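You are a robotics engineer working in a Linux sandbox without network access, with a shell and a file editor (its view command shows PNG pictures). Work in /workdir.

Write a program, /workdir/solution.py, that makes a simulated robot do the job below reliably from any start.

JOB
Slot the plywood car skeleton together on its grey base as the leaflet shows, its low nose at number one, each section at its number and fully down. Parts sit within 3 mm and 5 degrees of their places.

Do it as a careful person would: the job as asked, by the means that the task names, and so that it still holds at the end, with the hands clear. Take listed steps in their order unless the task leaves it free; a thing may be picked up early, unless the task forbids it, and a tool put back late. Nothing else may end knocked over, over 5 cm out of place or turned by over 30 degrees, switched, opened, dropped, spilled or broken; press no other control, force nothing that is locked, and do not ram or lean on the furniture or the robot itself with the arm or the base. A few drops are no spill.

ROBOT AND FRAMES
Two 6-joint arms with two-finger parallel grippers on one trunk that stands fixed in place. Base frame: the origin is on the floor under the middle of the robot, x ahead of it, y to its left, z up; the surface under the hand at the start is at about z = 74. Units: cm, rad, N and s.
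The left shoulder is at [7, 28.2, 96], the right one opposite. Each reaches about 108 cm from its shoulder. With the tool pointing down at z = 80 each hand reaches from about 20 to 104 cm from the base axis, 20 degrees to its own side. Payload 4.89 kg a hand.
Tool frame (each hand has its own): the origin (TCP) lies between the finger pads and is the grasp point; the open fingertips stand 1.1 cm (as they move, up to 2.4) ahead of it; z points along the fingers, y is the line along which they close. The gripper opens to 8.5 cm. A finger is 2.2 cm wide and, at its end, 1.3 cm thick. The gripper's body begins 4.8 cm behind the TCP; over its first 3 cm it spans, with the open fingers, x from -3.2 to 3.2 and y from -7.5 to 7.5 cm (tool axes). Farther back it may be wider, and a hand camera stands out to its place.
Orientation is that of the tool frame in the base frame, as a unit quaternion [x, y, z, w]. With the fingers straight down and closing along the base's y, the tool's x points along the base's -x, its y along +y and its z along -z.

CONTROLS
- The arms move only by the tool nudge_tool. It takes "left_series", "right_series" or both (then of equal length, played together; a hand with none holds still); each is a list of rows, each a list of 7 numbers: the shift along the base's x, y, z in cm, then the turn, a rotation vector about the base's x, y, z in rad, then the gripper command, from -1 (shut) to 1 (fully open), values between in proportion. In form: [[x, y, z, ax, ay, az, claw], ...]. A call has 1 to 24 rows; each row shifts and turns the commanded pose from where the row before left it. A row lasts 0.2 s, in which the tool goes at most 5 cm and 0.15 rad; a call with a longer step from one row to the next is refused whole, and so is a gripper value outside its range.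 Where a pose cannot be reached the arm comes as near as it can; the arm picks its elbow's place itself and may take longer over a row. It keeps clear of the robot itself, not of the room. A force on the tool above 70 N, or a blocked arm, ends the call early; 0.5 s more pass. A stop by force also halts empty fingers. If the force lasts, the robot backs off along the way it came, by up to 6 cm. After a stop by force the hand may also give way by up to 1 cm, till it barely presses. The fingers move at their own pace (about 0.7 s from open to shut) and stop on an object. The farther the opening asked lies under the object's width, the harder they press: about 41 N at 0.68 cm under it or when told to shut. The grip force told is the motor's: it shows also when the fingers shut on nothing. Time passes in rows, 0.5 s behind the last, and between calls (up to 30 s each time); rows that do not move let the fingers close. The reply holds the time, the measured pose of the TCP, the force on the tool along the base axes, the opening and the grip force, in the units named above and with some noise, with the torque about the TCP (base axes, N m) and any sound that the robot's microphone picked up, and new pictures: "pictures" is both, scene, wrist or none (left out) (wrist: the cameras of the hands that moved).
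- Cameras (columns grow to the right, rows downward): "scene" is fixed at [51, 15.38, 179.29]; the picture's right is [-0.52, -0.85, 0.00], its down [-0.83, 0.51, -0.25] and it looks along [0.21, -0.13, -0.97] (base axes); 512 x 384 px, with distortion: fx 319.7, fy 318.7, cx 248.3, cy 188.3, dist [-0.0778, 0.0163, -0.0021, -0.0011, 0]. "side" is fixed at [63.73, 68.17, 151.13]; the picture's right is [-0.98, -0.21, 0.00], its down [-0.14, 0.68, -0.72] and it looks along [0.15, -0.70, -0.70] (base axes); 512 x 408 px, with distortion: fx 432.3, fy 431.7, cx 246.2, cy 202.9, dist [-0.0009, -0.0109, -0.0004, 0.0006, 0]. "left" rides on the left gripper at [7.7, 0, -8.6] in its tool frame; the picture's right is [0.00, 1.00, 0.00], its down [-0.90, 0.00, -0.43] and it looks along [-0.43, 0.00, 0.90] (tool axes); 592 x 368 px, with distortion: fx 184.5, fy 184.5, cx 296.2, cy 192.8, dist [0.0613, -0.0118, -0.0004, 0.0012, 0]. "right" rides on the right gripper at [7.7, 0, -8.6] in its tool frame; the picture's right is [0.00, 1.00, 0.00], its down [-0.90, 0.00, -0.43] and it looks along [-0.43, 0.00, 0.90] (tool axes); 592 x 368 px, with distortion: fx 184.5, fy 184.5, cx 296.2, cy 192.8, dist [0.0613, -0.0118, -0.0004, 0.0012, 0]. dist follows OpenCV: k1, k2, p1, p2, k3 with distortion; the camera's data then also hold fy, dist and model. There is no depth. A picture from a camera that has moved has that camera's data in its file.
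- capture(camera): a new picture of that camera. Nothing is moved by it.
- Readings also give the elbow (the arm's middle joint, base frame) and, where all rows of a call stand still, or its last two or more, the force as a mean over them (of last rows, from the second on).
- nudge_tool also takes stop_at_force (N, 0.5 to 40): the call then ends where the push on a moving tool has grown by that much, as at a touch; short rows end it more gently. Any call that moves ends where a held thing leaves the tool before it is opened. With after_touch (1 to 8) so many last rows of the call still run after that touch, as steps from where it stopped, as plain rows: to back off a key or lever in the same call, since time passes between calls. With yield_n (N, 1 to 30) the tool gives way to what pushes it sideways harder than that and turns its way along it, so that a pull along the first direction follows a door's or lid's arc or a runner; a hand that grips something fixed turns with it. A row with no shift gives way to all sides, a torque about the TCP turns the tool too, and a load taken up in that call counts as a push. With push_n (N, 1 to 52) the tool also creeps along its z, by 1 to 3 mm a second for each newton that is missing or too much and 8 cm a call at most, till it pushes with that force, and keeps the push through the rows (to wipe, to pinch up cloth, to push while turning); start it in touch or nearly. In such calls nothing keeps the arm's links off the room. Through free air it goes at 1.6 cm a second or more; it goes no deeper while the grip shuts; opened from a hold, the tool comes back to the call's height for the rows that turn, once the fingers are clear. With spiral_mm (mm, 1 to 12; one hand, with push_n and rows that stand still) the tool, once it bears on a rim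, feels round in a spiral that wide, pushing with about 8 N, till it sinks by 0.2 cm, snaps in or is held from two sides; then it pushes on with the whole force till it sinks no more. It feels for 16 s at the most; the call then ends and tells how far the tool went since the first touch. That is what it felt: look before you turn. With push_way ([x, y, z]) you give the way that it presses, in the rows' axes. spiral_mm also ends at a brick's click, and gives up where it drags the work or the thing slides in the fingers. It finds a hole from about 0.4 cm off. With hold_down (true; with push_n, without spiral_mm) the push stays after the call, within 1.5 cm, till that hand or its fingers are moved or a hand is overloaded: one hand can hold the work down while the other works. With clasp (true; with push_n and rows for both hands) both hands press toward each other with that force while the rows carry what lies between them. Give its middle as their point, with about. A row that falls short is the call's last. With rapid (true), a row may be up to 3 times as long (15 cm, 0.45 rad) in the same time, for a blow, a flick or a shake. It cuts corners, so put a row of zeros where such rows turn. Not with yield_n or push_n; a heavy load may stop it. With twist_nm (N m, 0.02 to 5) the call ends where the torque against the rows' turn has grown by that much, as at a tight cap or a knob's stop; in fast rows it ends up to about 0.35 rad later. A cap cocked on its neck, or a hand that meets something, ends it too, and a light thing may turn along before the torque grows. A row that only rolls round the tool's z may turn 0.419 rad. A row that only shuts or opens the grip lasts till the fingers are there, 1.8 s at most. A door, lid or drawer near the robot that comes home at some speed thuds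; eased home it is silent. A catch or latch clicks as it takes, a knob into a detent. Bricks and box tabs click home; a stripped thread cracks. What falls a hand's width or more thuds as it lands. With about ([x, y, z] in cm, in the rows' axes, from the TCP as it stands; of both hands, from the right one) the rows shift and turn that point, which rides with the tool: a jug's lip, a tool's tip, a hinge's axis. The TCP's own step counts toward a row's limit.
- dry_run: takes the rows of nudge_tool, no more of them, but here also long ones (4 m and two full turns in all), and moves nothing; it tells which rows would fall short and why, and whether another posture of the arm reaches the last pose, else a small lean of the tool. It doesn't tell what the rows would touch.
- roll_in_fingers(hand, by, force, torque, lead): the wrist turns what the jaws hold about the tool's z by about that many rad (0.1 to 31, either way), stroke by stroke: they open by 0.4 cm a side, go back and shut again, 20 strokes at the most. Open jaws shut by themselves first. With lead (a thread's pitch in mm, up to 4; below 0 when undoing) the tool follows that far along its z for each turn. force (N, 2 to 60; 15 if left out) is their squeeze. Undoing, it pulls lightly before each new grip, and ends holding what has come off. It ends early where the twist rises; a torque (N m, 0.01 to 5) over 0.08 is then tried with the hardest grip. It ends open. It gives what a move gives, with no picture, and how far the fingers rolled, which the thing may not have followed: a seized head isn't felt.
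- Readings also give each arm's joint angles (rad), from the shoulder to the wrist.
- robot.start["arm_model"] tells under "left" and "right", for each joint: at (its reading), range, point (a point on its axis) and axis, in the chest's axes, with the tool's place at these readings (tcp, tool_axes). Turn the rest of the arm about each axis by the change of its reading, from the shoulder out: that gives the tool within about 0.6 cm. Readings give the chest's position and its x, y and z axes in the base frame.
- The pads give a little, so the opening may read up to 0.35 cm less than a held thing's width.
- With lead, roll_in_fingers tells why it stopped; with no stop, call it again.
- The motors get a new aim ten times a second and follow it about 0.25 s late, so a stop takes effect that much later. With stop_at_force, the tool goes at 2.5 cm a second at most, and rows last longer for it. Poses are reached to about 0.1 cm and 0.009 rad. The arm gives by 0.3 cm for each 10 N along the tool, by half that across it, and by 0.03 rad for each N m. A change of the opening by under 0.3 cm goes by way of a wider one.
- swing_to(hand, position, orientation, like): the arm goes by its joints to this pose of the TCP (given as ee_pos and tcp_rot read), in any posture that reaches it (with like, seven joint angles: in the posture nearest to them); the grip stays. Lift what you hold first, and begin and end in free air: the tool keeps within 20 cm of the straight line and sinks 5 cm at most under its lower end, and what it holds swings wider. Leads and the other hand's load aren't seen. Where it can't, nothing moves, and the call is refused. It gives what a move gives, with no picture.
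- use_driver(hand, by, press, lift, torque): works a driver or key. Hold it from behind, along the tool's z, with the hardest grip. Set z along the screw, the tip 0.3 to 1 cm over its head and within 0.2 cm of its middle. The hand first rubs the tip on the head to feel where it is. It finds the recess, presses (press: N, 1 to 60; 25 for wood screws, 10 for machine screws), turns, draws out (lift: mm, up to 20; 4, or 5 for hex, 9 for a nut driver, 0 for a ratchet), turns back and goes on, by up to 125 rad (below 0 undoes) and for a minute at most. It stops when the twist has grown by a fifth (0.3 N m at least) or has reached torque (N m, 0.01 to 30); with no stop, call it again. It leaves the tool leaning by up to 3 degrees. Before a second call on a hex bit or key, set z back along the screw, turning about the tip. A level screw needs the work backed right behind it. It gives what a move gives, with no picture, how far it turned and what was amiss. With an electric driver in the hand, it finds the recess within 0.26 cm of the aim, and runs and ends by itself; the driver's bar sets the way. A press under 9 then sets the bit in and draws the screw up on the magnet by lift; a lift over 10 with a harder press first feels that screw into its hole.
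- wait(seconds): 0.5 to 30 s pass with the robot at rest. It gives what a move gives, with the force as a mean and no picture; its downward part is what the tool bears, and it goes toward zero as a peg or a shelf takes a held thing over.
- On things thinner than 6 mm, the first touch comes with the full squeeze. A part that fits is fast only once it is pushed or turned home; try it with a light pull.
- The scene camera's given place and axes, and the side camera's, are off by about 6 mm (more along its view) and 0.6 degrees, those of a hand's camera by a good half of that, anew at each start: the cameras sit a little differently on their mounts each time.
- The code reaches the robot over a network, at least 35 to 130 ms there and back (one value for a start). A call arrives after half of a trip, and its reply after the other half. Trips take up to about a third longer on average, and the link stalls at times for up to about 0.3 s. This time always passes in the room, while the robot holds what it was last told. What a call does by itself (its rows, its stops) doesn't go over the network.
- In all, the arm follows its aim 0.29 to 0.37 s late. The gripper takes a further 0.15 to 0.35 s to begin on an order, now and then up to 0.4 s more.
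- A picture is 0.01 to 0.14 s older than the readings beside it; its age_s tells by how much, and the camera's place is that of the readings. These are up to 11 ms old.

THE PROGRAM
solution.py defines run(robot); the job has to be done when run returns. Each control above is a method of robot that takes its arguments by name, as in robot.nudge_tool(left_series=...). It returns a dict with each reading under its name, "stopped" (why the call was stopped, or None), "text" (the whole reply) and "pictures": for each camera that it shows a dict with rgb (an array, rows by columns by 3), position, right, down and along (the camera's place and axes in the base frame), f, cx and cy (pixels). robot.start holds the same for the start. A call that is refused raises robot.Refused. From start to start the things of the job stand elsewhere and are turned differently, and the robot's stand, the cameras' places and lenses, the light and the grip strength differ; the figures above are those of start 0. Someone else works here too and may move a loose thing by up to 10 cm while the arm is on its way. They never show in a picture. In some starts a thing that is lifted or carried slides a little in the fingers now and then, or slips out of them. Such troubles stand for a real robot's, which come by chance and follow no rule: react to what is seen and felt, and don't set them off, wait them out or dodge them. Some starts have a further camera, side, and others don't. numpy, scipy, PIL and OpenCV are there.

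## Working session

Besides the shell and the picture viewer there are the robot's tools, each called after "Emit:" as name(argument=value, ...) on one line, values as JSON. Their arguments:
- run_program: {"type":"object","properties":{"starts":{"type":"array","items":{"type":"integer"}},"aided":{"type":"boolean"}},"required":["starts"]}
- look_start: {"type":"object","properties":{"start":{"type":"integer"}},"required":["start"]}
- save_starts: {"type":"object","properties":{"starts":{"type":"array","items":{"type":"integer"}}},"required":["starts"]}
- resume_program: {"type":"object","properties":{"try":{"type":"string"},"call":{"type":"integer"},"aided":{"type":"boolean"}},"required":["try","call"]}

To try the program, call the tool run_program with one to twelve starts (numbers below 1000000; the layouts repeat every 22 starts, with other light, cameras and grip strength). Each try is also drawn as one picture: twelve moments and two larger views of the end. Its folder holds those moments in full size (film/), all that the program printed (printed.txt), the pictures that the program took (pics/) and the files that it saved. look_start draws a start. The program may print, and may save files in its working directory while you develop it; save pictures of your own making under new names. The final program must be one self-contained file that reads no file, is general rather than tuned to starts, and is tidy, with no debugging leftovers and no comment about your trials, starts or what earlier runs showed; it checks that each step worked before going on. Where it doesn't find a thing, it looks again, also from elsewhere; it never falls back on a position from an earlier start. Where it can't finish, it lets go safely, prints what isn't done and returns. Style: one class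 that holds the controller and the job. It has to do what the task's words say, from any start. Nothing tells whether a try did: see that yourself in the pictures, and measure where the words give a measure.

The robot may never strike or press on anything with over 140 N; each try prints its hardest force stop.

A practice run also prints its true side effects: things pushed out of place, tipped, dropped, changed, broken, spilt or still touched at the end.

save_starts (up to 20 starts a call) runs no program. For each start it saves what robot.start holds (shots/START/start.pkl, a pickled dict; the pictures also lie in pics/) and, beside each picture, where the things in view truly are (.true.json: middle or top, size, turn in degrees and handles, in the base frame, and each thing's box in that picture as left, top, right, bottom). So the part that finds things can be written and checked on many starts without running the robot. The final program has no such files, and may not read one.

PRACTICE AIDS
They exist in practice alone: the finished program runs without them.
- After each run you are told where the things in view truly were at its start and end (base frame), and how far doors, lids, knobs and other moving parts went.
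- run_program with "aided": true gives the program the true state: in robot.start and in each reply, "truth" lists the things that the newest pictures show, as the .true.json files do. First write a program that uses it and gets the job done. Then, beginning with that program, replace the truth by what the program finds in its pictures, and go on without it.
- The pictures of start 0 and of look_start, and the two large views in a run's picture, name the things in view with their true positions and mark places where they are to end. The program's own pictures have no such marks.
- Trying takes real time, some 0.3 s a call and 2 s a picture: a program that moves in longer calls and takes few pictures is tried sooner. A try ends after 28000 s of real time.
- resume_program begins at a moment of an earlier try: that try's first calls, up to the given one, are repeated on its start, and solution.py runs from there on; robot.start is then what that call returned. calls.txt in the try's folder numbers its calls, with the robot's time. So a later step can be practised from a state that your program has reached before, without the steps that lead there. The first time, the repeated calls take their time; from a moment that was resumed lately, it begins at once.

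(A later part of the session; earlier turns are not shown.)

```bash
cd /workdir && cat src/g_plan.py src/d_wheel.py
```

```text
# ------------------------------------------------------------ choosing grips

PLY_GAPE, PASSING_GAPE, WHEEL_GAPE, WHEEL_RELEASE = 1.1, 2.6, 7.2, 6.3
STANDOFF, PASSING_STANDOFF, SQUEEZE, LETTING_GO = 2.8, 9.0, 0.8, 1.2
DETOUR_COST = 14.0
MEETING_PLACE = (62.0, 0.0, 110.0)


def parked(hand):
    return shift(52, 46 * SIDE[hand], 102) @ DOWN


def way_out(pose):
    """The steepest way up within the plane between the pads."""
    return unit(UP - pose[2, 1] * pose[:3, 1])


def cheapest(options, further_cost):
    """The least cost and its option among (cost, option) pairs, when a further cost is added to each."""
    best = np.inf, None
    for cost, option in sorted(options, key=first):
        if cost >= best[0]:
            break
        best = min(best, (cost + further_cost(option), option), key=first)
    return best


def reach_cost(arm, pose):
    spare = min(posture(arm, pose)[0], posture(arm, shift(*STANDOFF * way_out(pose)) @ pose)[0])
    return np.inf if spare < 0.1 else 1.5 * max(0.0, 3.0 - spare)


def gap_cost(gap, wanted):
    return np.inf if gap < 0.08 else 6 * max(0.0, 1 - gap / wanted) ** 2


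def room_cost(clouds, solids, wanted):
    """The cost of the least gap between the clouds and the solids, given the gap that is wanted."""
    cloud = np.concatenate(clouds)
    cloud, least = cloud[cloud[:, 2] - cloud[:, 3] < BASE_TOP + 16], wanted
    for solid in solids:
        if least > 0:
            least = gaps(solid, cloud).min(initial=least)
    return gap_cost(least, wanted)


def meeting_cost(cloud, other, wanted):
    """The cost of the least gap between two clouds, given the gap that is wanted."""
    return gap_cost(np.min(cdist(cloud[:, :3], other[:, :3]) - cloud[:, 3:] - other[:, 3]) - 0.4, wanted)


def repeat_cost(tried, pose):
    """The cost of a pose like those that the fingers have tried before."""
    return sum(4.0 for other in tried if norm((pose - other) * (4, 4, 4, 1)) < 2.5)


def rims(plate):
    """Frames on a plate's rim where it can be taken, each with its z pointing outward."""
    places = np.arange(-14.7, 14.8, 4.2) if plate.colour is None else (0, -1.5, 1.5, -4.5, 4.5)
    return ([shift(x, 0, np.interp(x, plate.xs, plate.tops)) for x in places] + [shift(x) @ DOWN for x in places]
            + [shift(side * plate.xs[-1], 0, 4.0) @ turn("y", 90 * side) for side in (1, -1)])


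def pinches(plate, skews):
    """Ways to pinch a plate at its rim; skews are angles between it and the pads before they shut.

    pick is the tool's pose in the plate's frame before the pads shut, grip is the one after.
    """
    places = rims(plate)
    for lean, flip, depth in product(range(-60, 61, 10), (0, 180), (2.2, 1.6, 1.0)):
        tool = shift(z=-depth / 2) @ turn("y", lean) @ turn("z", flip) @ DOWN @ shift(z=-fingertips(2 * HALF_PLY))
        for skew in skews:
            pick, grip = (shift(z=-depth / 2) @ turn("x", angle) @ tool for angle in (skew, 0))
            cost = abs(lean) / 25 + (2.2 - depth) ** 2 + 3 * min(abs(skew), 3) + abs(skew) / 8
            for rim in places:
                yield SimpleNamespace(cost=cost + 0.25 * abs(rim[0, 3]), pick=rim @ pick, grip=rim @ grip,
                                      width=2 * HALF_PLY, gape=PLY_GAPE + round(abs(skew) / 20))


def scoops(plate):
    """Ways to take a plate that lies low: one finger goes just under its rim, and lifts it as the pads shut."""
    places, gape, side = rims(plate), 5.2, np.sign(plate.pose[2, 1])
    for lean, flip, skew, depth in product((0, 25, -25), (0, 180), range(30, 61, 10), (2.0, 1.4, 0.9)):
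        tool = shift(z=-depth) @ turn("y", lean) @ turn("z", flip) @ DOWN @ shift(z=-fingertips(gape))
        for rim in places:
            up = side * rim[1, 1]
            pick = shift(y=-up * HALF_PLY) @ turn("x", -up * skew) @ shift(y=up * (gape / 2 - 0.15)) @ tool
            yield SimpleNamespace(cost=10 + skew / 8 + abs(lean) / 25 + 2 * (2.2 - depth) ** 2 + 0.25 * abs(rim[0, 3]),
                                  pick=rim @ pick, grip=rim @ tool, width=2 * HALF_PLY, gape=gape)


def spans(plate):
    """Ways to take a lying plate between its foot and its top edge, where it is narrow enough."""
    places, cost = ((14.7, 10.5), 17) if plate.colour is None else ((0, 1.4, -1.4, 2.7, -2.7), 1)
    for x, side, flip, depth in product(places, (90, -90), (0, 180), (0.15, 0.8)):
        width = np.interp(abs(x) - 1.1, plate.xs, plate.tops)
        grip = (shift(x, 0, width / 2) @ turn("x", side) @ turn("z", flip) @ DOWN
                @ shift(z=HALF_PLY + depth - fingertips(width)))
        if width < FULL_OPENING - 0.6:
            yield SimpleNamespace(cost=cost + 0.25 * abs(x) - depth, pick=grip, grip=grip,
                                  width=width, gape=min(width + 1.4, FULL_OPENING))


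def plan_insertion(arm, solids, plate, goals, grip):
    """The cost of the best of the goals for a plate that is held with a grip, and that goal."""
    def crowding(goal):
        return room_cost([arm_cloud(arm, goal @ grip, PLY_GAPE)], [altered(plate, pose=goal)] + solids, 0.35)

    return cheapest([(reach_cost(arm, goal @ grip), goal) for goal in goals], crowding)


def plan_plate(arms, solids, plate, goals, tried):
    """The best hand, hold and goal for a plate at rest, or None. With no goal it is to change hands first."""
    options = []
    for hold in [*pinches(plate, (0, 1.5, -1.5, 3, -3, 20, -20, 40, -40)), *scoops(plate), *spans(plate)]:
        pick = plate.pose @ hold.pick
        for hand in HANDS if pick[2, 2] < -0.4 else ():
            arm = arms[hand]
            cost = hold.cost + reach_cost(arm, pick) + repeat_cost(tried, pick)
            if cost < np.inf:
                options.append((cost + DETOUR_COST, altered(hold, hand=hand, goal=None)))
                options += [(cost + reach_cost(arm, goal @ hold.grip), altered(hold, hand=hand, goal=goal))
                            for goal in goals if hold.grip[2, 2] < -0.4]

    def crowding(plan):
        arm, pick = arms[plan.hand], plate.pose @ plan.pick
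        above = shift(*STANDOFF * way_out(pick)) @ pick
        cost = room_cost([arm_cloud(arm, pick, plan.gape)], [plate] + solids, 0.35)
        if cost < np.inf:
            others = [hand_cloud(pick, plan.width)] + [hand_cloud(shift(z=z) @ above, plan.gape) for z in (0, 3)]
            cost = max(cost, room_cost(others, solids, 0.35))
        if cost < np.inf and plan.goal is not None:
            end = plan.goal @ plan.grip
            cost += room_cost([arm_cloud(arm, end, PLY_GAPE)], [altered(plate, pose=plan.goal)] + solids, 0.35)
            cost += 0.1 * abs(posture(arm, pick)[1] - posture(arm, end)[1])
        return cost

    return cheapest(options, crowding)[1]


def plan_handover(arms, solids, plate, goals, giver, opening):
    """The other hand's hold on a held plate, with the plate's pose in the air for it and its goal; or None."""
    taker, giving = OTHER[giver], inv(plate.held)
    holds = [altered(hold, gape=PASSING_GAPE) for hold in pinches(plate, (0,)) if hold.grip[2, 2] < -0.4]
    holding = hand_cloud(giving, opening + LETTING_GO)

    def suitability(hold):
        cost = meeting_cost(holding, hand_cloud(hold.grip, hold.gape), 2.0)
        if cost == np.inf:
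            return cost
        setting, hold.goal = plan_insertion(arms[taker], solids, plate, goals, hold.grip)
        return cost + setting

    plan = cheapest([(hold.cost + 6 * (hold.grip[:3, 2] @ giving[:3, 2]) ** 2, hold) for hold in holds], suitability)[1]
    if plan is None:
        return None
    grips, openings = {giver: giving, taker: plan.grip}, {giver: FULL_OPENING, taker: plan.gape}

    def crowding(pose):
        cost = 0.0
        for hand, still in OTHER.items():
            obstacles = np.r_[arm_cloud(arms[still], pose @ grips[still], openings[still])[::-3], outline_cloud(plate, pose)]
            way = between(arms[hand], parked(hand), pose @ grips[hand] @ shift(z=-PASSING_STANDOFF), 8.0, 0.4)
            cost += max(meeting_cost(arm_cloud(arms[hand], step, openings[hand])[::-3], obstacles, 5.0)
                        + reach_cost(arms[hand], step) for step in way)
        links = [arm_cloud(arms[hand], pose @ grips[hand], openings[hand]) for hand in HANDS]
        return cost + meeting_cost(*(cloud[cloud[:, 3] == ARM_RADIUS] for cloud in links), 10.0)

    middle = shift(*-(giving + plan.grip)[:3, 3] / 2)
    poses = [shift(*MEETING_PLACE) @ twist(vector) @ middle for vector in Rotation.random(3000, 0).as_rotvec()]
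    plan.pose = cheapest([(sum(reach_cost(arms[hand], tool) + 4 * (1 + tool[2, 2]) ** 2 + 4 * SIDE[hand] * tool[1, 2] + 4
                               for hand in HANDS for tool in [pose @ grips[hand]]), pose)
                          for pose in poses if all((pose @ grip)[2, 2] < 0.15 for grip in grips.values())], crowding)[1]
    return None if plan.pose is None else plan


def wheel_holds(lying):
    """Ways to take a wheel across its tread; grip is the tool's pose in its frame. The hub should show to the camera."""
    def hold(cost, grip):
        edge_on = abs(unit(carry(grip, CAMERA_PLACE))[1]) < 0.25
        return SimpleNamespace(cost=cost + 3 * edge_on, grip=grip, width=2 * RADIUS, gape=WHEEL_GAPE)

    for flip in (90, -90):
        straight = turn("z", flip) @ DOWN
        if lying:
            for pitch, side in product(range(40, 91, 10), (1, -1)):
                leaning = turn("x", side * pitch) @ straight
                corners = carry(leaning, [(x, 0, fingertips(2 * RADIUS)) for x in (1.1, -1.1)])
                lowest = corners[np.argmax(side * corners[:, 1])]
                yield hold(1 + min(pitch - 35, 90 - pitch) / 20,
                           shift(*(0.5 * side * AXLE - lowest * (0, 1, pitch < 65))) @ leaning)
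        else:
            for pitch, back in product(range(-40, 41, 10), (0.4, 1.1)):
                yield hold(abs(pitch) / 25 + back, turn("x", pitch) @ straight @ shift(z=-back))


def wheel_approach(arm, solids, wheel, grip, gape, tried=()):
    """The cost of the best way to bring a grip onto a wheel at rest, and the wheel's frame for it."""
    def crowding(frame):
        pose = frame @ grip
        cost = room_cost([arm_cloud(arm, pose, gape), hand_cloud(pose, 2 * RADIUS)], solids, 0.7)
        sight = np.linspace((*carry(pose, CAMERA_PLACE) + 6 * UP, 0), (*wheel[:3, 3] + UP, 0), 60)
        return cost + any(gaps(solid, sight).min() < 0 for solid in solids) if cost < np.inf else cost

    rolls = [(0, roll) for roll in range(0, 360, 20)] if is_lying(wheel) else [(abs(r) / 12, r) for r in (0, -10, 10, -20, 20)]
    frames = [(cost, wheel @ turn("y", roll)) for cost, roll in rolls]
    return cheapest([(cost + reach_cost(arm, frame @ grip) + repeat_cost(tried, frame @ grip), frame)
                     for cost, frame in frames], crowding)


def plan_seating(arm, solids, seats, grip):
    """The cost of standing a wheel that is held with a grip on the first of the seats that it can, and its frame there."""
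    upright = turn("y", np.degrees(np.arctan2(grip[0, 2], -grip[2, 2])))
    for detours, seat in enumerate(seats):
        cost, frame = min((wheel_approach(arm, solids, seat @ turn("z", flip) @ upright, grip, WHEEL_RELEASE)
                           for flip in (0, 180)), key=first)
        if frame is not None:
            return cost + detours * DETOUR_COST, frame
    return np.inf, None


def plan_wheel(arms, solids, wheels, seats, tried):
    """The best wheel, hand and hold for the seats, or None. A wheel that is in the way of the first seat goes first."""
    holds = {lying: list(wheel_holds(lying)) for lying in (False, True)}

    @lru_cache(None)
    def seating(hand, lying, index):
        return plan_seating(arms[hand], solids, seats, holds[lying][index].grip)[0]

    def complete(plan):
        cost = seating(plan.hand, is_lying(plan.wheel), plan.index)
        if cost == np.inf:
            return cost
        others = [wheel_solid(wheel) for wheel in wheels if wheel is not plan.wheel]
        picking, plan.frame = wheel_approach(arms[plan.hand], solids + others, plan.wheel, plan.grip, plan.gape, tried)
        return picking + cost

    options = []
    for wheel, hand in product(wheels, HANDS):
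        distance = norm((wheel - seats[0])[:2, 3])
        stretch = norm((seats[0][0, 3], wheel[1, 3]) - arms[hand].shoulder[:2])
        far = np.interp(distance, (0, 9, 13, 100), (0, 1, 16, 17)) + stretch / 100 + 0.6 * max(0.0, stretch - 85)
        options += [(hold.cost + far, altered(hold, wheel=wheel, hand=hand, index=index))
                    for index, hold in enumerate(holds[is_lying(wheel)])]
    return cheapest(options, complete)[1]


# -------------------------------------------------------------------- wheels

RADIUS, HALF_TREAD, FILLET, HUB, HUB_FACE = 2.7, 0.7, 0.25, 1.81, 0.7
AXLE = np.array([0.0, 1.0, 0.0])
WHEEL_RIM = RADIUS * circle(12)[:, [0, 2, 1]]
# Where a wheel is stood, in reach of both hands, when it has to be gripped anew.
RELAY = shift(-7.6, 0, RADIUS) @ LENGTHWISE
# Wheels are turned and taken from one side of the car to the other behind its tail.
CROSSING_Y = -23.0


def support(place):
    """The height of what lies under places of the kit frame."""
    flat = np.asarray(place)[..., :2]
    on_board = ((flat > BOARD_CORNERS[0]) & (flat < BOARD_CORNERS[1])).all(-1)
    return np.where((np.abs(flat) < BASE_HALF).all(-1), 0.0, np.where(on_board, BOARD, TABLE))


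def wheel_rims(eye, count):
    """Spokes' directions, and for each eye the face (1 or -1) whose rim is the outline there."""
    spokes = circle(count)[:, [0, 2, 1]]
    near = np.where(eye[..., 1:2] > 0, 1.0, -1.0)
    return spokes, near, np.where(eye @ spokes.T > RADIUS, -near, near)


def wheel_outline(eye):
    """The dark tyre with its rounded rims against the surroundings, and the light hub inside it."""
    spokes, near, face = wheel_rims(eye, 48)
    hub = edge_points(HUB * spokes + HUB_FACE * near * AXLE, np.cross(spokes, AXLE), spokes, -WOOD)
    if abs(eye[1]) < HALF_TREAD:
        facing = spokes @ eye > RADIUS
        spokes, face = np.concatenate([spokes, spokes[facing]]), np.concatenate([face, -face[facing]])
    along, sides = np.cross(spokes, AXLE), face[:, None] * AXLE
    core = (RADIUS - FILLET) * spokes + (HALF_TREAD - FILLET) * sides
    outward = unit(np.cross(along, core - eye))
    outward *= np.sign(np.sum(outward * (spokes + sides), 1, keepdims=True))
    tyre = edge_points(core + FILLET * outward, along, outward, (1, 1, 1))
    return np.concatenate([tyre, hub]) if abs(eye[1]) - HALF_TREAD > 0.12 * norm(eye) else tyre


def wheel_scores(views, poses):
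    """How much the views show a wheel at each pose, from about -1 to 1."""
    axes, centres = poses[:, :3, :3], poses[:, :3, 3]
    total, weights = np.zeros(len(poses)), np.full(len(poses), 0.3)
    for view in views:
        eye = view.pose[:3, 3]
        used = look_up(view, centres)[1]
        if not used.any():
            continue
        local = np.einsum("nji,nj->ni", axes[used], eye - centres[used])
        spokes, near, face = wheel_rims(local, 10)
        sides = face[..., None] * AXLE
        rings = np.array([(RADIUS - 0.45) * spokes + 0.3 * sides, (RADIUS + 0.5) * spokes + 1.2 * sides,
                          1.0 * spokes + HALF_TREAD * near[..., None] * AXLE])
        (tyre, around, hub), shown = look_up(view, rings @ axes[used].transpose(0, 2, 1) + centres[used, None])
        dark = np.log(tyre[..., 0] + 10)
        outline = np.clip((np.log(around[..., 0] + 10) - dark) / 0.5, -1, 1).mean(1)
        middle = np.clip((hub[..., 0] - hub[..., 2] - tyre[..., 0] + tyre[..., 2]) / 30, -1, 1).mean(1)
        facing = np.clip(2 * np.abs(unit(local)[:, 1]) - 0.4, 0, 1)
        brown = np.clip((tyre[..., 0] - tyre[..., 2]) / (tyre[..., 0] + 10) / 0.4, 0, 1).mean(1)
        weight = shown.all((0, 2)) * np.clip(view.focal[0] / norm(local, axis=1) / 4, 0, 1.5)
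        total[used] += weight * ((outline + facing * middle) / (1 + facing) - 0.5 * brown)
        weights[used] += weight
    return total / weights


def spot_wheels(views, kit):
    """Poses of what may be standing or lying wheels on the table, from their dark tyres."""
    grid = lattice(*(np.arange(low, high, 0.5) for low, high in WORKSPACE.T))
    grid[..., 2] = support(grid)
    standing = [shift(z=RADIUS) @ turn("z", yaw) for yaw in range(0, 180, 15)]
    wheels = []
    for stances, tyre in ((standing, [(0, 0, 2 * RADIUS - 0.5)]),
                          ([shift(z=HALF_TREAD) @ turn("x", 90)], 2.25 * circle(6) + 1.2 * UP)):
        points, total, weights = carry(kit, grid[:, :, None] + tyre), 0.0, 0.3
        for view in views:
            colours, shown = look_up(view, points)
            darkness = np.clip(np.log(np.percentile(view.image[::4, ::4, 0], 80) / (colours[..., 0] + 1)), 0, 1.5)
            total, weights = total + np.sum(darkness * shown, -1), weights + shown.sum(-1)
        darkness = total / weights
        dark = (darkness > 0.4) & (darkness > 0.75 * cv2.dilate(darkness, np.ones((7, 7))))
        places = grid[dark][np.argsort(-darkness[dark])[:4000]]
        poses = (kit @ np.reshape([shift(*place) for place in places], (-1, 1, 4, 4)) @ stances).reshape(-1, 4, 4)
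        scores = wheel_scores(views, poses)
        for _ in range(24):
            if scores.max(initial=0) > 0.15:
                wheels.append(poses[scores.argmax()])
                scores[norm(poses[:, :2, 3] - wheels[-1][:2, 3], axis=1) < 1.5] = 0
    return wheels


def spot_hubs(view, kit):
    """Poses of what may be wheels in any stance, from the ovals of wood that their hubs make in a view."""
    rays, guesses = pixel_rays(view), []
    for warmth in (15, 30, 50):
        labels = label(view.image[..., 0] - view.image[..., 2] > warmth)[0]
        for patch in (rays[box][labels[box] == index] for index, box in enumerate(find_objects(labels), 1)):
            if 25 < len(patch) < 4000:
                spreads, axes = np.linalg.eigh(np.cov(patch.T))
                ray, facing = unit(patch.mean(0)), np.sqrt(abs(spreads[1] / spreads[2]))
                hub = view.pose[:3, 3] + ray * HUB / (2 * np.sqrt(spreads[2]))
                for side in (1, -1) if -5 < hub[2] - kit[2, 3] < 9 and facing > 0.15 else ():
                    axle = unit(side * np.sqrt(1 - facing ** 2) * axes[:, 1] - facing * ray)
                    guesses.append(frame_at(hub - HUB_FACE * axle, axes[:, 2], axle, np.cross(axes[:, 2], axle)))
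    return [pose for pose, share in (fit_wheel([view], guess, 1.0, 1.0, 0.3) for guess in guesses) if share > 0.6]


def fit_wheel(views, guess, slack, rise, tilt):
    """A wheel's pose fitted to the views, and the share of its outline that fits where they show it.

    slack, rise and tilt are how far the guess may be off on the level, in height and in slope.
    """
    def pose(params):
        return shift(*params[:3]) @ spun(guess, params[3:] - (params[3:] @ guess[:3, 1]) * guess[:3, 1])

    params, shares = fit_edges(views, wheel_outline, lambda params, view: inv(view.pose) @ pose(params),
                               (slack, slack, rise, tilt, tilt, 0.3), (slack, 0.6, 0.4, 0.3, 0.2))
    shown = np.array([look_up(view, carry(pose(params), WHEEL_RIM))[1].mean() for view in views])
    return pose(params), shares @ shown / max(shown.sum(), 0.15 * len(views))


def is_lying(wheel):
    return abs(wheel[2, 1]) > 0.7


def could_rest(wheel):
    """Whether a wheel at this pose in the kit frame is over the table, and neither sunk in it nor afloat."""
    slope = abs(wheel[2, 1])
    gap = wheel[2, 3] - RADIUS * np.sqrt(abs(1 - slope ** 2)) - HALF_TREAD * slope - support(wheel[:3, 3])
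    return -0.5 - 1.2 * slope < gap < 2.8 and (np.clip(wheel[:2, 3], *WORKSPACE) == wheel[:2, 3]).all()


def is_seated(wheel, seat):
    return norm((wheel - seat)[:3, 3]) < TOLERANCE and norm(np.cross(wheel[:3, 1], seat[:3, 1])) < np.radians(5)
```

```bash
cd /workdir && cat src/a_geo.py src/c_kit.py src/z_dev.py; cat w/rundata.py
```

```text
"""Slots the plywood car skeleton together on its grey base.

Poses are 4 x 4 matrices, lengths are in cm. The kit frame has its origin in the
middle of the grey plate's top, x away from the numbers, y toward number one.
A plate's frame is at the middle of its foot, x along it, y through it, z up.
A wheel's frame is at its centre, y along its axle.
"""
from functools import lru_cache
from itertools import product
from operator import itemgetter
from types import SimpleNamespace

import cv2
import numpy as np
from scipy.ndimage import find_objects, gaussian_filter, label, maximum_filter1d
from scipy.spatial.distance import cdist
from scipy.spatial.transform import Rotation

inv = np.linalg.inv
norm = np.linalg.norm
first = itemgetter(0)


# ------------------------------------------------------------------ geometry

def shift(x=0.0, y=0.0, z=0.0):
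    pose = np.eye(4)
    pose[:3, 3] = x, y, z
    return pose


def twist(rotvec):
    pose = np.eye(4)
    pose[:3, :3] = cv2.Rodrigues(np.asarray(rotvec, float))[0]
    return pose


def turn(axis, degrees):
    return twist(np.radians(degrees) * np.eye(3)["xyz".index(axis)])


def frame_at(origin, *axes):
    pose = shift(*origin)
    pose[:3, :3] = Rotation.from_matrix(np.transpose(axes)).as_matrix()
    return pose


def rotvec(pose):
    return Rotation.from_matrix(pose[:3, :3]).as_rotvec()


def carry(pose, points):
    """The points of a frame, in the frame that the pose is given in."""
    return np.asarray(points, float) @ pose[:3, :3].T + pose[:3, 3]


def unit(vectors):
    return vectors / np.maximum(norm(vectors, axis=-1, keepdims=True), 1e-9)


def spun(pose, vector):
    """The pose turned about its own origin by a rotation vector in base axes."""
    result = twist(vector) @ pose
    result[:3, 3] = pose[:3, 3]
    return result


def is_upright(pose):
    return pose[2, 2] > 0.99


def altered(record, **changes):
    return SimpleNamespace(**{**vars(record), **changes})


DOWN = turn("y", 180)
UP = np.array([0.0, 0.0, 1.0])
HANDS = ("left", "right")
OTHER = {"left": "right", "right": "left"}
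SIDE = {"left": 1, "right": -1}


# ---------------------------------------------------------------- the robot

FULL_OPENING = 8.5
CAMERA_PLACE = np.array([7.7, 0.0, -8.6])
CAMERA_SLANT = 25.5
ARM_RADIUS = 7.0


def arm_geometry(model, chest):
    """The few lengths that decide what an arm reaches."""
    points, axes = np.array(model["point"]), np.array(model["axis"])
    across = axes[1]
    forward = (points[6] - points[5]) @ axes[5]
    wrist = points[5] + forward * axes[5]
    links = [points[3] - points[1], points[4] - points[3]]
    tool = np.array(model["tcp"]) - wrist
    return SimpleNamespace(
        shoulder=points[0] + chest, offset=(wrist - points[0]) @ across,
        length=sum(norm(link - (link @ across) * across) for link in links),
        wrist=abs(forward), tool=norm(tool), roll=model["range"][6][1],
        branch=np.sign(forward * np.cross(across, tool) @ axes[5]))


def posture(arm, pose):
    """How much reach is to spare at a pose (below 0: none), the last joint's turn, and the wrist's three joints."""
    ahead = pose[:3, 2]
    wrist = pose[:3, 3] - arm.tool * ahead - arm.shoulder
    radius = max(np.hypot(wrist[0], wrist[1]), 30.0)
    heading = np.arctan2(wrist[1], wrist[0]) - np.arcsin(arm.offset / radius)
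    nx, ny = -np.sin(heading), np.cos(heading)
    link = arm.branch * np.array([ny * ahead[2], -nx * ahead[2], nx * ahead[1] - ny * ahead[0]])
    bend = norm(link)
    link /= max(bend, 1e-9)
    roll = np.arctan2(link @ pose[:3, 1], -link @ pose[:3, 0])
    joints = wrist, wrist - arm.wrist * link, wrist - arm.wrist * link - arm.offset * np.array([nx, ny, 0.0])
    span = norm(joints[2])
    spare = min(arm.length - span, span - 25.0, 40 * (bend - 0.3), 40 * (arm.roll - 0.12 - abs(roll)))
    return spare, roll, joints


def split_turn(pose):
    """A tool pose as a lean (rotation vector) after a turn about the vertical."""
    axis = np.cross(-UP, pose[:3, 2])
    lean = unit(axis) * np.arctan2(norm(axis), -pose[2, 2])
    upright = twist(-lean) @ pose
    return lean, np.arctan2(-upright[1, 0], -upright[0, 0])


def between(arm, start, end, step=3.0, angle=0.1):
    """Poses along a straight line, turning the way round that the last joint allows."""
    (lean0, yaw0), (lean1, yaw1) = split_turn(start), split_turn(end)
    roll = posture(arm, start)[1] - posture(arm, end)[1]
    yaw = roll + (yaw1 - yaw0 - roll + np.pi) % (2 * np.pi) - np.pi
    way = end[:3, 3] - start[:3, 3]
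    count = int(max(norm(way) / step, (abs(yaw) + norm(lean1 - lean0)) / angle)) + 1
    return [shift(*(start[:3, 3] + t * way)) @ twist(lean0 + t * (lean1 - lean0))
            @ twist((yaw0 + t * yaw) * UP) @ DOWN for t in np.arange(1, count + 1) / count]


def steps_through(poses):
    """Steps (a shift and a turn each) that lead from pose to pose, each short enough for a row."""
    steps = []
    for start, end in zip(poses, poses[1:]):
        step = np.append(end[:3, 3] - start[:3, 3], rotvec(end @ inv(start)))
        count = int(max(norm(step[:3]) / 4.95, norm(step[3:]) / 0.148)) + 1
        steps += [step / count] * count
    return steps


def climb(arm, pose, start, end):
    """Poses over or under a pose that lead from one height to another, as straight as the arm's reach allows."""
    heights = np.linspace(end, start, int(abs(end - start) / 2.5) + 1, endpoint=False)[::-1]
    return [within_reach(arm, shift(z=height - pose[2, 3]) @ pose) for height in heights]


def dogleg(arm, start, held, goal, along, sidestep):
    """Tool poses that take a load to its goal: it is turned and taken across a direction first, then along it.

    As it begins to turn, it moves against that direction by the sidestep.
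    """
    end, way = goal @ inv(held), []
    for count, pose in enumerate([start] + between(arm, start, end, 1.0, 0.05)):
        behind = along * (along @ ((start - pose) @ held)[:3, 3] - min(count, sidestep))
        way.append(shift(*behind) @ pose)
    way += [shift(*left) @ end for left in np.linspace(behind, 0, int(norm(behind)) + 2)[1:]]
    rolls, limit = np.unwrap([posture(arm, pose)[1] for pose in way]), arm.roll - 0.2
    return [spun(pose, excess * UP) for pose, excess in zip(way, rolls - np.clip(rolls, -limit, limit))][:-1] + [end]


def fingertips(opening):
    """How far the fingertips stand ahead of the TCP."""
    return np.sqrt(5.72 ** 2 - (opening / 2 - 0.55) ** 2) - 3.3


def tool_pose(camera, yaw, pitch):
    """The tool pose that puts the hand's camera at a place, the fingers raised by pitch."""
    return shift(*camera) @ turn("z", yaw) @ turn("y", -pitch) @ DOWN @ shift(*-CAMERA_PLACE)


# ------------------------------------------------------------------- the kit

TOLERANCE = 0.28
BASE_TOP = 76.0
TABLE, BOARD, TABLE_EDGE = -2.0, -1.2, -17.0
WORKSPACE = np.array([(-15.0, -42.0), (41.0, 53.0)])
BASE_HALF = (9.08, 18.18)
BOARD_CORNERS = np.array([(-10.15, -31.0), (24.35, 38.0)])
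STATIONS = 12.6 - 4.2 * np.arange(7)
NUMBER_X, NUMBER_RADIUS = -7.89, 0.96
NUMBER_COLOURS = np.array([(235, 80, 75), (245, 160, 95), (245, 235, 100), (105, 190, 100),
                           (80, 120, 215), (160, 90, 180), (70, 70, 70)], float)
CAR_X, FORK_HEIGHT = 1.0, 2.6
POCKETS = [(CAR_X + x, y) for x in (6.4, -6.4) for y in (10.5, -10.5)]
WHEEL_HOLDERS = [(x, -26.0) for x in (-5.0, 3.0, 11.0, 19.0)]
PROFILE_LINES = (15.1, 20.6)
PROFILE_HOLDERS = list(product(PROFILE_LINES, (11.0, -11.0)))
SECTION_HOLDERS = [(-7.0 + 4.7 * k, 29.0) for k in range(7)]
RACK_FRONT = 21.0
LENGTHWISE = turn("z", 90)
SPARE_HOLDERS = [shift(x, y, BOARD) @ LENGTHWISE for x, y in PROFILE_HOLDERS]
GREY, WOOD = np.array([128.0, 128.0, 130.0]), np.array([215.0, 182.0, 135.0])


def base_outline(eye):
    """The rims of the coloured numbers, and the sides of the plate that stand out against the board."""
    rim = circle(16)
    edges = [edge_points((NUMBER_X, y, 0.03) + NUMBER_RADIUS * rim, np.cross(UP, rim), rim, chroma(GREY - colour))
             for y, colour in zip(STATIONS, NUMBER_COLOURS[:6])]
    for axis, sign in product((0, 1), (1, -1)):
        if sign * eye[axis] < BASE_HALF[axis]:
            out, along = sign * np.eye(3)[axis], np.eye(3)[1 - axis]
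            steps = np.arange(-15.0, 15.1) if axis == 0 else np.r_[-6:-3.4:0.5, 0:2.1:0.5, 5.5:6.6:0.5]
            points = BASE_HALF[axis] * out + steps[:, None] * along - 0.06 * UP
            edges.append(edge_points(points, along, out, chroma(WOOD - GREY)))
    return np.concatenate(edges)


def match_base(view, around, radius, yaws, grain):
    """The best match of the plate's drawing in a view seen from above: its score and frame."""
    def tints(colours):
        logs = np.log(colours + 20)
        return (chroma(logs) + 0.08 * logs).astype(np.float32)

    xs, ys = np.arange(-10, 11.5, grain), np.arange(-20.5, 20.6, grain)
    x, y, _ = lattice(xs, ys).transpose(2, 0, 1)
    drawing = np.where(((np.abs(x) < BASE_HALF[0]) & (np.abs(y) < BASE_HALF[1]))[..., None], GREY, WOOD)
    for station, colour in zip(STATIONS, NUMBER_COLOURS):
        drawing[np.hypot(x - NUMBER_X, y - station) < NUMBER_RADIUS] = colour
    area = lattice(np.arange(xs[0] - radius, xs[-1] + radius, grain), np.arange(ys[0] - radius, ys[-1] + radius, grain))
    matches = []
    for yaw in yaws:
        frame = around @ turn("z", yaw)
        colours, shown = look_up(view, carry(frame, area))
        picture = tints(np.where(shown[..., None], colours, (WOOD + GREY) / 2))
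        scores = cv2.matchTemplate(picture, tints(drawing), cv2.TM_CCOEFF_NORMED)
        i, j = np.unravel_index(scores.argmax(), scores.shape)
        matches.append((scores[i, j], frame @ shift(i * grain - radius, j * grain - radius)))
    return max(matches, key=first)


def calibrate(views, kit):
    """The base's frame and the true seat of each hand's camera on its mount, from their views of the base."""
    def frame(params):
        return kit @ shift(*params[:3]) @ twist(params[3] * UP)

    def mount(params, camera):
        return nudged(params[4 + 6 * HANDS.index(camera):])

    spread = [2.0, 2.0, 1.0, 0.1] + [0.4, 0.4, 0.7, 0.007, 0.007, 0.007] * len(HANDS)
    params, shares = fit_edges(
        views, base_outline, lambda params, view: inv(view.pose @ mount(params, view.camera)) @ frame(params),
        spread, (2.5, 1.8, 1.2, 0.8, 0.5, 0.3, 0.2, 0.2))
    return frame(params), {camera: mount(params, camera) for camera in HANDS}, shares


def fit_base(views, guess):
    """The base's frame after it may have slid, or ridden up on its locators; the guess if the views show neither."""
    def fit(start, tipped):
        spread = 1.0, 1.0, 0.4 * tipped, 0.02 * tipped, 0.04 * tipped, 0.03
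        kit, shares = fit_pose(views, base_outline, start, spread, (1.2, 0.8, 0.5, 0.3, 0.2, 0.2))
        return mean_of_best(shares, 2) - 0.12 * tipped, kit

    stances = (False, True) if len(views) > 2 else (False,)
    best = max([fit(guess, tipped) for tipped in stances], key=first)
    if best[0] < 0.62:
        starts = [match_base(view, guess, 12, range(-30, 31, 3), 0.3)[1] for view in views[:6]]
        best = max([fit(start, tipped) for start in starts for tipped in stances], key=first)
    return guess if best[0] < 0.62 else best[1]


# ---- dev logging
import time as _time, traceback as _tb, json as _json, pickle as _pk
np.set_printoptions(precision=2, suppress=True, linewidth=200)
_LOG = []; _B = [None]; _N = [0]; _VIEWS = []
def _log(*a):
    _LOG.append(' '.join(str(x) for x in a))
    with open('log.txt', 'a') as f: f.write(_LOG[-1] + '\n')
def _k(P):
    Q = inv(_B[0].kit) @ P
    return f'{Q[:3,3]} x{Q[:3,0].round(2).tolist()} y{Q[:3,1].round(2).tolist()} z{Q[:3,2].round(2).tolist()}'
class _Spy:
    def __init__(s, robot): s.r = robot; s.start = robot.start; s.Refused = robot.Refused
    def __getattr__(s, name):
        f = getattr(s.r, name)
        def g(**k):
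            _N[0] += 1
            r = f(**k)
            if name == 'capture':
                _log(f'#{_N[0]} capture {k["camera"]}')
                s.truth = r.get('truth')
                return r
            hs = [h for h in HANDS if h + '_series' in k] or [_B[0].holder() or 'left']
            h = hs[0]; rows = np.array(k.get(h + '_series', [[0] * 7]))
            ex = [l[:170] for l in r['text'].split('\n') if not l.startswith(('left_', 'right_', 'chest', 'time', 'truth')) and 'joints allow' not in l and 'stops so far' not in l]
            o = {a: b for a, b in k.items() if 'series' not in a}
            _log(f'#{_N[0]} t{r["time"]:.0f} {h[0].upper()} n{len(rows)} d{rows[:,:3].sum(0)} r{norm(rows[:,3:6].sum(0)):.3f} g{(rows[-1,6]+1)*4.25:.1f} {o or ""} -> {carry(inv(_B[0].kit), r[h+"_ee_pos"])} F{r.get(h+"_mean force",r[h+"_wrist_force"])} T{r[h+"_ft_torque"]} o{r[h+"_opening"]} {r[h+"_grip_force"]}N', *ex)
            return r
        return g
_OV = [0]
def _overlay(views, outline, frames, tag):
    for v, fr in list(zip(views, frames))[:3]:
        e = outline(inv(fr)[:3, 3]); p = pixels(v, carry(fr, e[:, 0]))
        if not np.isfinite(p).all(): continue
        H, W = v.image.shape[:2]
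        lo = np.clip(p.min(0) - 25, 0, (W - 40, H - 40)).astype(int); hi = np.maximum(np.clip(p.max(0) + 25, 0, (W, H)).astype(int), lo + 40)
        z = max(1, min(5, int(900 / (hi - lo).max())))
        im = cv2.resize(v.image[lo[1]:hi[1], lo[0]:hi[0]].astype(np.uint8), None, fx=z, fy=z, interpolation=cv2.INTER_CUBIC)
        for q in (p - lo + 0.5) * z - 0.5: cv2.circle(im, tuple(int(round(c)) for c in q), 1, (255, 0, 255), -1)
        _OV[0] += 1
        cv2.imwrite(f'ov_{_N[0]:03d}_{_OV[0]}_{tag}.jpg', im[:, :, ::-1])
def _wrapfit(name, outl):
    f = globals()[name]
    def g(views, *a, **k):
        pose, share = f(views, *a, **k)
        vs = views if isinstance(views, list) else [views]
        guess = [x for x in a if isinstance(x, np.ndarray)][0]; d = inv(guess) @ pose
        nm = getattr(a[0], 'name', '')
        if name == 'fit_plate' and len(a) > 3 and len(vs) > 2 and mean_of_best(share, 4) < 0.55: return pose, share
        if name == 'fit_wheel' and a[-1] == 0.3: return pose, share
        if name != 'fit_wheel' or len(vs) == 1 or share > 0.6:
            _log(f'   {name} {nm} share {np.round(1.0 * share, 2)} moved {d[:3,3]} {np.degrees(rotvec(d))}', f'misfit {misfit(a[0], pose, guess):.2f}' if nm else '', 'at', _k(pose) if name != 'fit_base' else '')
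        if len(vs) <= 3 and outl: _overlay(vs, lambda eye: outl(a, eye), [inv(v.pose) @ pose for v in vs], name[4:])
        if name == 'fit_facing':
            kit, sh = fit_pose(_B[0].screened(vs), base_outline, _B[0].kit, (1.0, 1.0, 0, 0, 0, 0.03), (0.8, 0.5, 0.3, 0.2, 0.2)); d = inv(_B[0].kit) @ kit
            _log(f'     base in that view {sh} {d[:2,3]} {np.degrees(rotvec(d))[2]:.2f}')
        return pose, share
    globals()[name] = g
_wrapfit('fit_facing', lambda a, eye: plate_outline(a[0], eye))
_wrapfit('fit_plate', lambda a, eye: plate_outline(a[0], eye))
_wrapfit('fit_standing', lambda a, eye: crest_outline(a[0], eye))
_wrapfit('fit_wheel', lambda a, eye: wheel_outline(eye))
_fb = fit_base
def fit_base(views, guess):
    kit = _fb(views, guess); d = inv(guess) @ kit
    _log(f'   fit_base {"FAILED" if kit is guess else ""} moved {d[:3,3]} {np.degrees(rotvec(d))}'); return kit
def _wrapplan(name):
    f = globals()[name]
    def g(*a, **k):
        t = _time.process_time(); p = f(*a, **k)
        if name == 'match_crest': _log(f'   match_crest {a[1].name} {p[0]:.2f}')
        elif name == 'locate_plate': _log(f'   {name} {p[0]:.2f} {_k(p[1])} ({_time.process_time()-t:.0f}s)')
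        elif p is None: _log(f'   {name} None ({_time.process_time()-t:.0f}s)')
        else: _log(f'   {name} ({_time.process_time()-t:.0f}s)', *[f'{n}={np.round(v,1) if isinstance(v,float) else v}' for n, v in vars(p).items() if not isinstance(v, np.ndarray)], 'grip', p.grip[:3, 3], p.grip[:3, 2])
        return p
    globals()[name] = g
for _n in ('plan_plate', 'plan_handover', 'plan_wheel', 'locate_plate', 'match_crest'): _wrapplan(_n)
def _wrapstep(name):
    f = getattr(SkeletonBuilder, name)
    def g(self, *a, **k):
        _log('==', name, *[getattr(x, 'name', x) for x in a if not isinstance(x, (list, np.ndarray)) and not callable(x)])
        try: return f(self, *a, **k)
        except Exception as e:
            _log('!!', name, repr(e)[:200]); raise
    setattr(SkeletonBuilder, name, g)
for _n in [n for n in vars(SkeletonBuilder) if n.startswith(('place_', 'find_', 'put_', 'hand_over', 'inspect', 'survey', 'clear_', 'show_'))]: _wrapstep(_n)
_look = SkeletonBuilder.look
def _looked(self, camera):
    _VIEWS.append((_N[0] + 1, camera, self.opening(camera) if camera in HANDS else None)); return _look(self, camera)
SkeletonBuilder.look = _looked
def run(robot):
    _LOG.clear(); _N[0] = 0; _VIEWS.clear()
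    b = _B[0] = SkeletonBuilder(_Spy(robot))
    try: b.build()
    except Exception:
        _log(_tb.format_exc()); print(_tb.format_exc()[-300:])
    finally:
        _log('kit', b.kit[:3, 3], rotvec(b.kit)[2])
        _pk.dump(dict(kit=b.kit, mounts=b.mounts, arms=b.arms, plates=b.profiles + b.sections, pockets=b.pockets, loose=b.loose_wheels, views=_VIEWS), open('state.pkl', 'wb'))
        open('log.txt', 'w').write('\n'.join(_LOG) + '\n')
        print('calls', _N[0], 'time', b.readings['time'], *[l[3:100].replace('RuntimeError', '') for l in _LOG if l.startswith(('!! place', '!! insp', '!! put', '!! surv', 'DROP'))][:10], sep=' | ')
from env import *
import pickle
def load_run(r,lo=0,hi=1e9):
    r='/workdir/runs/'+r; st=SimpleNamespace(**pickle.load(open(r+'/state.pkl','rb')))
    fs=[f for f in sorted(glob.glob(r+'/pics/*.png'),key=lambda f:int(f.split('/')[-1].split('_')[0])) if '/000_' not in f]; V=[]
    for f,(n,c,o) in zip(fs,st.views):
        assert c in f
        if not lo<=n<=hi: continue
        v=make_view(c,pic(f),o); v.pose=v.pose@st.mounts.get(c,np.eye(4)); v.n=n; v.file=f; V.append(v)
    st.views=V; return st
```

```bash
cd /workdir && for s in 89 94 92; do echo "=== $s"; grep -n "slipped" runs/034_start$s/log.txt | head -3; n=$(grep -n "!! place_wheel.*slipped" runs/034_start$s/log.txt | head -1 | cut -d: -f1); sed -n "$((n-14)),$((n))p" runs/034_start$s/log.txt | cut -c1-230; done; grep -n "set_fingers\|0.9 \* hold" w/src_v5a/h_job.py | head
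```

```text
=== 89
311:!! place_wheel RuntimeError('it slipped out of the fingers')
#159 capture right
   fit_wheel  share 0.89 moved [ 0.05  0.02 -0.  ] [ 0.2  -0.   -0.47]  at [ 17.77 -36.59   0.8 ] x[0.89, 0.46, -0.0] y[-0.46, 0.89, 0.01] z[0.0, -0.01, 1.0]
#160 t354 R n2 d[ 0.2  -0.06 -0.01] r0.015 g7.2  -> [ 17.74 -36.56  15.31] F[0.0, 1.4, 0.7] T[0.01, -0.01, -0.01] o7.23 0.2N
#161 t358 R n19 d[ 0.02 -0.03 -9.11] r0.000 g7.2 {'stop_at_force': 5} -> [ 17.81 -36.6    6.29] F[-1.4, 0.1, 0.3] T[0.0, -0.02, 0.0] o7.23 0.0N
#162 capture right
   fit_wheel  share 0.98 moved [-0.03 -0.03 -0.  ] [-0.46  0.    0.19]  at [ 17.76 -36.63   0.8 ] x[0.89, 0.46, -0.0] y[-0.46, 0.89, 0.0] z[0.0, -0.0, 1.0]
#163 t360 R n5 d[-0.06 -0.04 -2.29] r0.000 g7.2 {'stop_at_force': 5} -> [ 17.79 -36.64   3.92] F[-0.5, 0.3, -0.4] T[0.0, 0.01, -0.02] o7.23 0.0N
#164 t362 R n6 d[-0.04 -0.   -2.72] r0.000 g7.2 {'stop_at_force': 5} -> [ 17.78 -36.63   1.31] F[0.3, 0.4, 0.1] T[0.01, 0.01, 0.01] o7.3 0.1N
#165 t364 R n1 d[0. 0. 0.] r0.000 g4.6  -> [ 17.77 -36.65   1.2 ] F[0.08, 0.22, -0.16] T[-0.01, -0.02, 0.01] o5.35 17.6N
#166 t366 R n6 d[0.  0.  2.8] r0.000 g4.6 {'stop_at_force': 15} -> [ 17.77 -36.64   4.03] F[-0.7, -0.8, -0.4] T[0.0, 0.02, -0.01] o5.35 17.9N
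#167 t375 R n23 d[-18.35   0.04   0.  ] r0.636 g4.6 {'stop_at_force': 5} -> [ -0.56 -36.73   4.07] F[-0.5, 0.2, 0.2] T[-0.01, 0.02, -0.05] o5.35 17.7N
#168 t387 R n23 d[-4.79 30.55  5.94] r0.432 g4.6 {'stop_at_force': 5} -> [ -5.39 -15.06   9.82] F[0.2, -0.5, -0.7] T[0.01, 0.04, -0.01] o4.67 0.1N heard: thud stopped in row 18 (right hand): the held thing left the tool; the comma
#169 t389 R n1 d[0 0 0] r0.000 g4.2 {'seconds': 1.5} -> [ -5.39 -15.08   9.83] F[-0.04, -0.01, 0.02] T[-0.02, 0.02, 0.01] o4.67 0.0N
#170 t390 R n1 d[0. 0. 0.] r0.000 g6.2  -> [ -5.39 -15.08   9.83] F[0.27, -0.01, 0.16] T[-0.01, 0.01, 0.0] o6.23 0.1N
!! place_wheel RuntimeError('it slipped out of the fingers')
=== 94
318:!! place_wheel RuntimeError('it slipped out of the fingers')
#163 capture right
   fit_wheel  share 1.0 moved [-0.    0.03 -0.  ] [-0.13 -0.   -0.34]  at [ 22.38 -27.29   1.51] x[-0.33, 0.94, -0.0] y[-0.94, -0.33, 0.02] z[0.02, 0.01, 1.0]
#164 t377 R n16 d[-0.05  0.02 -7.79] r0.000 g7.2 {'stop_at_force': 5} -> [ 22.24 -27.38   7.61] F[0.2, 0.9, 0.4] T[0.02, -0.02, -0.01] o7.25 0.0N
#165 capture right
   fit_wheel  share 1.0 moved [ 0.03  0.01 -0.01] [-0.25 -0.   -0.23]  at [ 22.37 -27.27   1.5 ] x[-0.32, 0.95, -0.0] y[-0.95, -0.32, 0.01] z[0.01, 0.0, 1.0]
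#166 t379 R n2 d[-0.04  0.05 -0.03] r0.012 g7.2  -> [ 22.23 -27.39   7.63] F[0.1, 0.3, 0.2] T[0.0, 0.0, 0.01] o7.25 0.0N
#167 t380 R n5 d[-0.02  0.06 -2.25] r0.000 g7.2 {'stop_at_force': 5} -> [ 22.19 -27.29   5.3 ] F[-0.5, -1.2, -0.2] T[-0.01, -0.01, -0.01] o7.25 0.1N
#168 t382 R n6 d[ 0.02 -0.04 -2.72] r0.000 g7.2 {'stop_at_force': 5} -> [ 22.27 -27.42   2.59] F[0.5, 0.5, 0.4] T[0.01, 0.02, -0.02] o7.25 0.0N
#169 t384 R n1 d[0. 0. 0.] r0.000 g4.6  -> [ 22.27 -27.42   2.6 ] F[0.1, 0.04, 0.28] T[-0.01, 0.0, 0.0] o5.37 23.6N
#170 t386 R n6 d[0.  0.  2.8] r0.000 g4.6 {'stop_at_force': 15} -> [ 22.18 -27.33   5.37] F[-0.6, -0.3, -0.4] T[-0.02, 0.0, -0.03] o5.37 23.6N
#171 t398 R n23 d[-24.79   0.04   0.03] r0.296 g4.6 {'stop_at_force': 5} -> [ -2.53 -27.36   5.38] F[-0.4, 0.1, -0.8] T[-0.01, 0.01, -0.03] o5.37 23.3N
#172 t403 R n23 d[-3.04 37.85  1.22] r0.030 g4.6 {'stop_at_force': 5} -> [ -5.52 -19.05   6.  ] F[1.9, 0.0, -0.5] T[0.01, -0.03, -0.03] o4.56 0.1N heard: thud stopped in row 7 (right hand): the held thing left the tool; the comman
#173 t405 R n1 d[0 0 0] r0.000 g4.2 {'seconds': 1.5} -> [ -5.53 -19.06   6.04] F[0.05, 0.0, -0.11] T[0.0, -0.03, 0.0] o4.56 0.1N
#174 t407 R n1 d[0. 0. 0.] r0.000 g6.2  -> [ -5.53 -19.06   6.04] F[-0.37, -0.15, -0.19] T[0.01, -0.01, 0.02] o6.16 0.1N
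!! place_wheel RuntimeError('it slipped out of the fingers')
=== 92
432:!! place_wheel RuntimeError('it slipped out of the fingers')
#233 capture right
   fit_wheel  share 0.96 moved [-0.01 -0.01  0.01] [ 0.   0.  -0.2]  at [-11.21 -10.53  -0.21] x[-0.01, 1.0, -0.0] y[-0.43, -0.0, 0.9] z[0.9, 0.01, 0.43]
#234 t536 R n19 d[ 0.04 -0.01 -9.25] r0.000 g7.2 {'stop_at_force': 5} -> [-11.81 -10.42   6.15] F[0.0, 0.3, -0.6] T[0.03, -0.05, -0.01] o7.25 0.1N
#235 capture right
   fit_wheel  share 0.96 moved [ 0.01  0.01 -0.01] [ 0.04  0.   -0.13]  at [-11.22 -10.53  -0.2 ] x[-0.01, 1.0, -0.01] y[-0.43, -0.0, 0.9] z[0.9, 0.01, 0.43]
#236 t538 R n1 d[ 0.24 -0.11  0.41] r0.000 g7.2 {'stop_at_force': 5} -> [-11.53 -10.52   6.57] F[0.2, 0.4, -0.7] T[0.0, 0.0, 0.0] o7.25 0.0N
#237 t539 R n5 d[-0.04 -0.01 -2.21] r0.000 g7.2 {'stop_at_force': 5} -> [-11.61 -10.53   4.27] F[0.2, -0.9, 0.5] T[0.01, -0.02, 0.0] o7.25 0.1N
#238 t541 R n6 d[ 0.04 -0.   -2.71] r0.000 g7.2 {'stop_at_force': 5} -> [-11.36 -10.74   1.55] F[0.1, 0.0, -0.4] T[0.01, -0.02, -0.01] o7.25 0.0N
#239 t543 R n1 d[0. 0. 0.] r0.000 g4.6  -> [-11.36 -10.74   1.57] F[0.21, 0.05, 0.1] T[0.0, 0.0, 0.03] o5.35 18.3N
#240 t545 R n6 d[0.  0.  2.8] r0.000 g4.6 {'stop_at_force': 15} -> [-11.52 -10.56   4.4 ] F[0.3, 0.5, 0.3] T[-0.04, -0.02, -0.01] o5.35 18.1N
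#241 t553 R n15 d[ -0.01 -12.44   0.  ] r0.000 g4.6 {'stop_at_force': 5} -> [-11.47 -22.94   4.37] F[0.5, -0.4, -0.2] T[0.03, -0.03, 0.02] o5.35 18.7N
#242 t560 R n20 d[ 4.42 12.44  1.76] r1.124 g4.6 {'stop_at_force': 5} -> [ -7.27 -13.1    6.25] F[-1.1, 0.0, 0.3] T[0.0, -0.01, -0.01] o4.63 0.0N stopped in row 19 (right hand): the held thing left the tool; the commanded pose is 
#243 t563 R n1 d[0 0 0] r0.000 g4.2 {'seconds': 1.5} -> [ -7.26 -13.11   6.26] F[0.03, -0.02, -0.01] T[-0.01, 0.04, 0.02] o4.69 0.2N
#244 t564 R n1 d[0. 0. 0.] r0.000 g6.2  -> [ -7.29 -13.11   6.21] F[-0.12, -0.03, -0.16] T[0.07, -0.01, -0.02] o6.24 0.1N
!! place_wheel RuntimeError('it slipped out of the fingers')
87:    def set_fingers(self, hand, gape):
189:        self.set_fingers(hand, max(0.9 * hold.width - 0.5, 0.0))
221:        self.set_fingers(hand, min(gape, FULL_OPENING))
```

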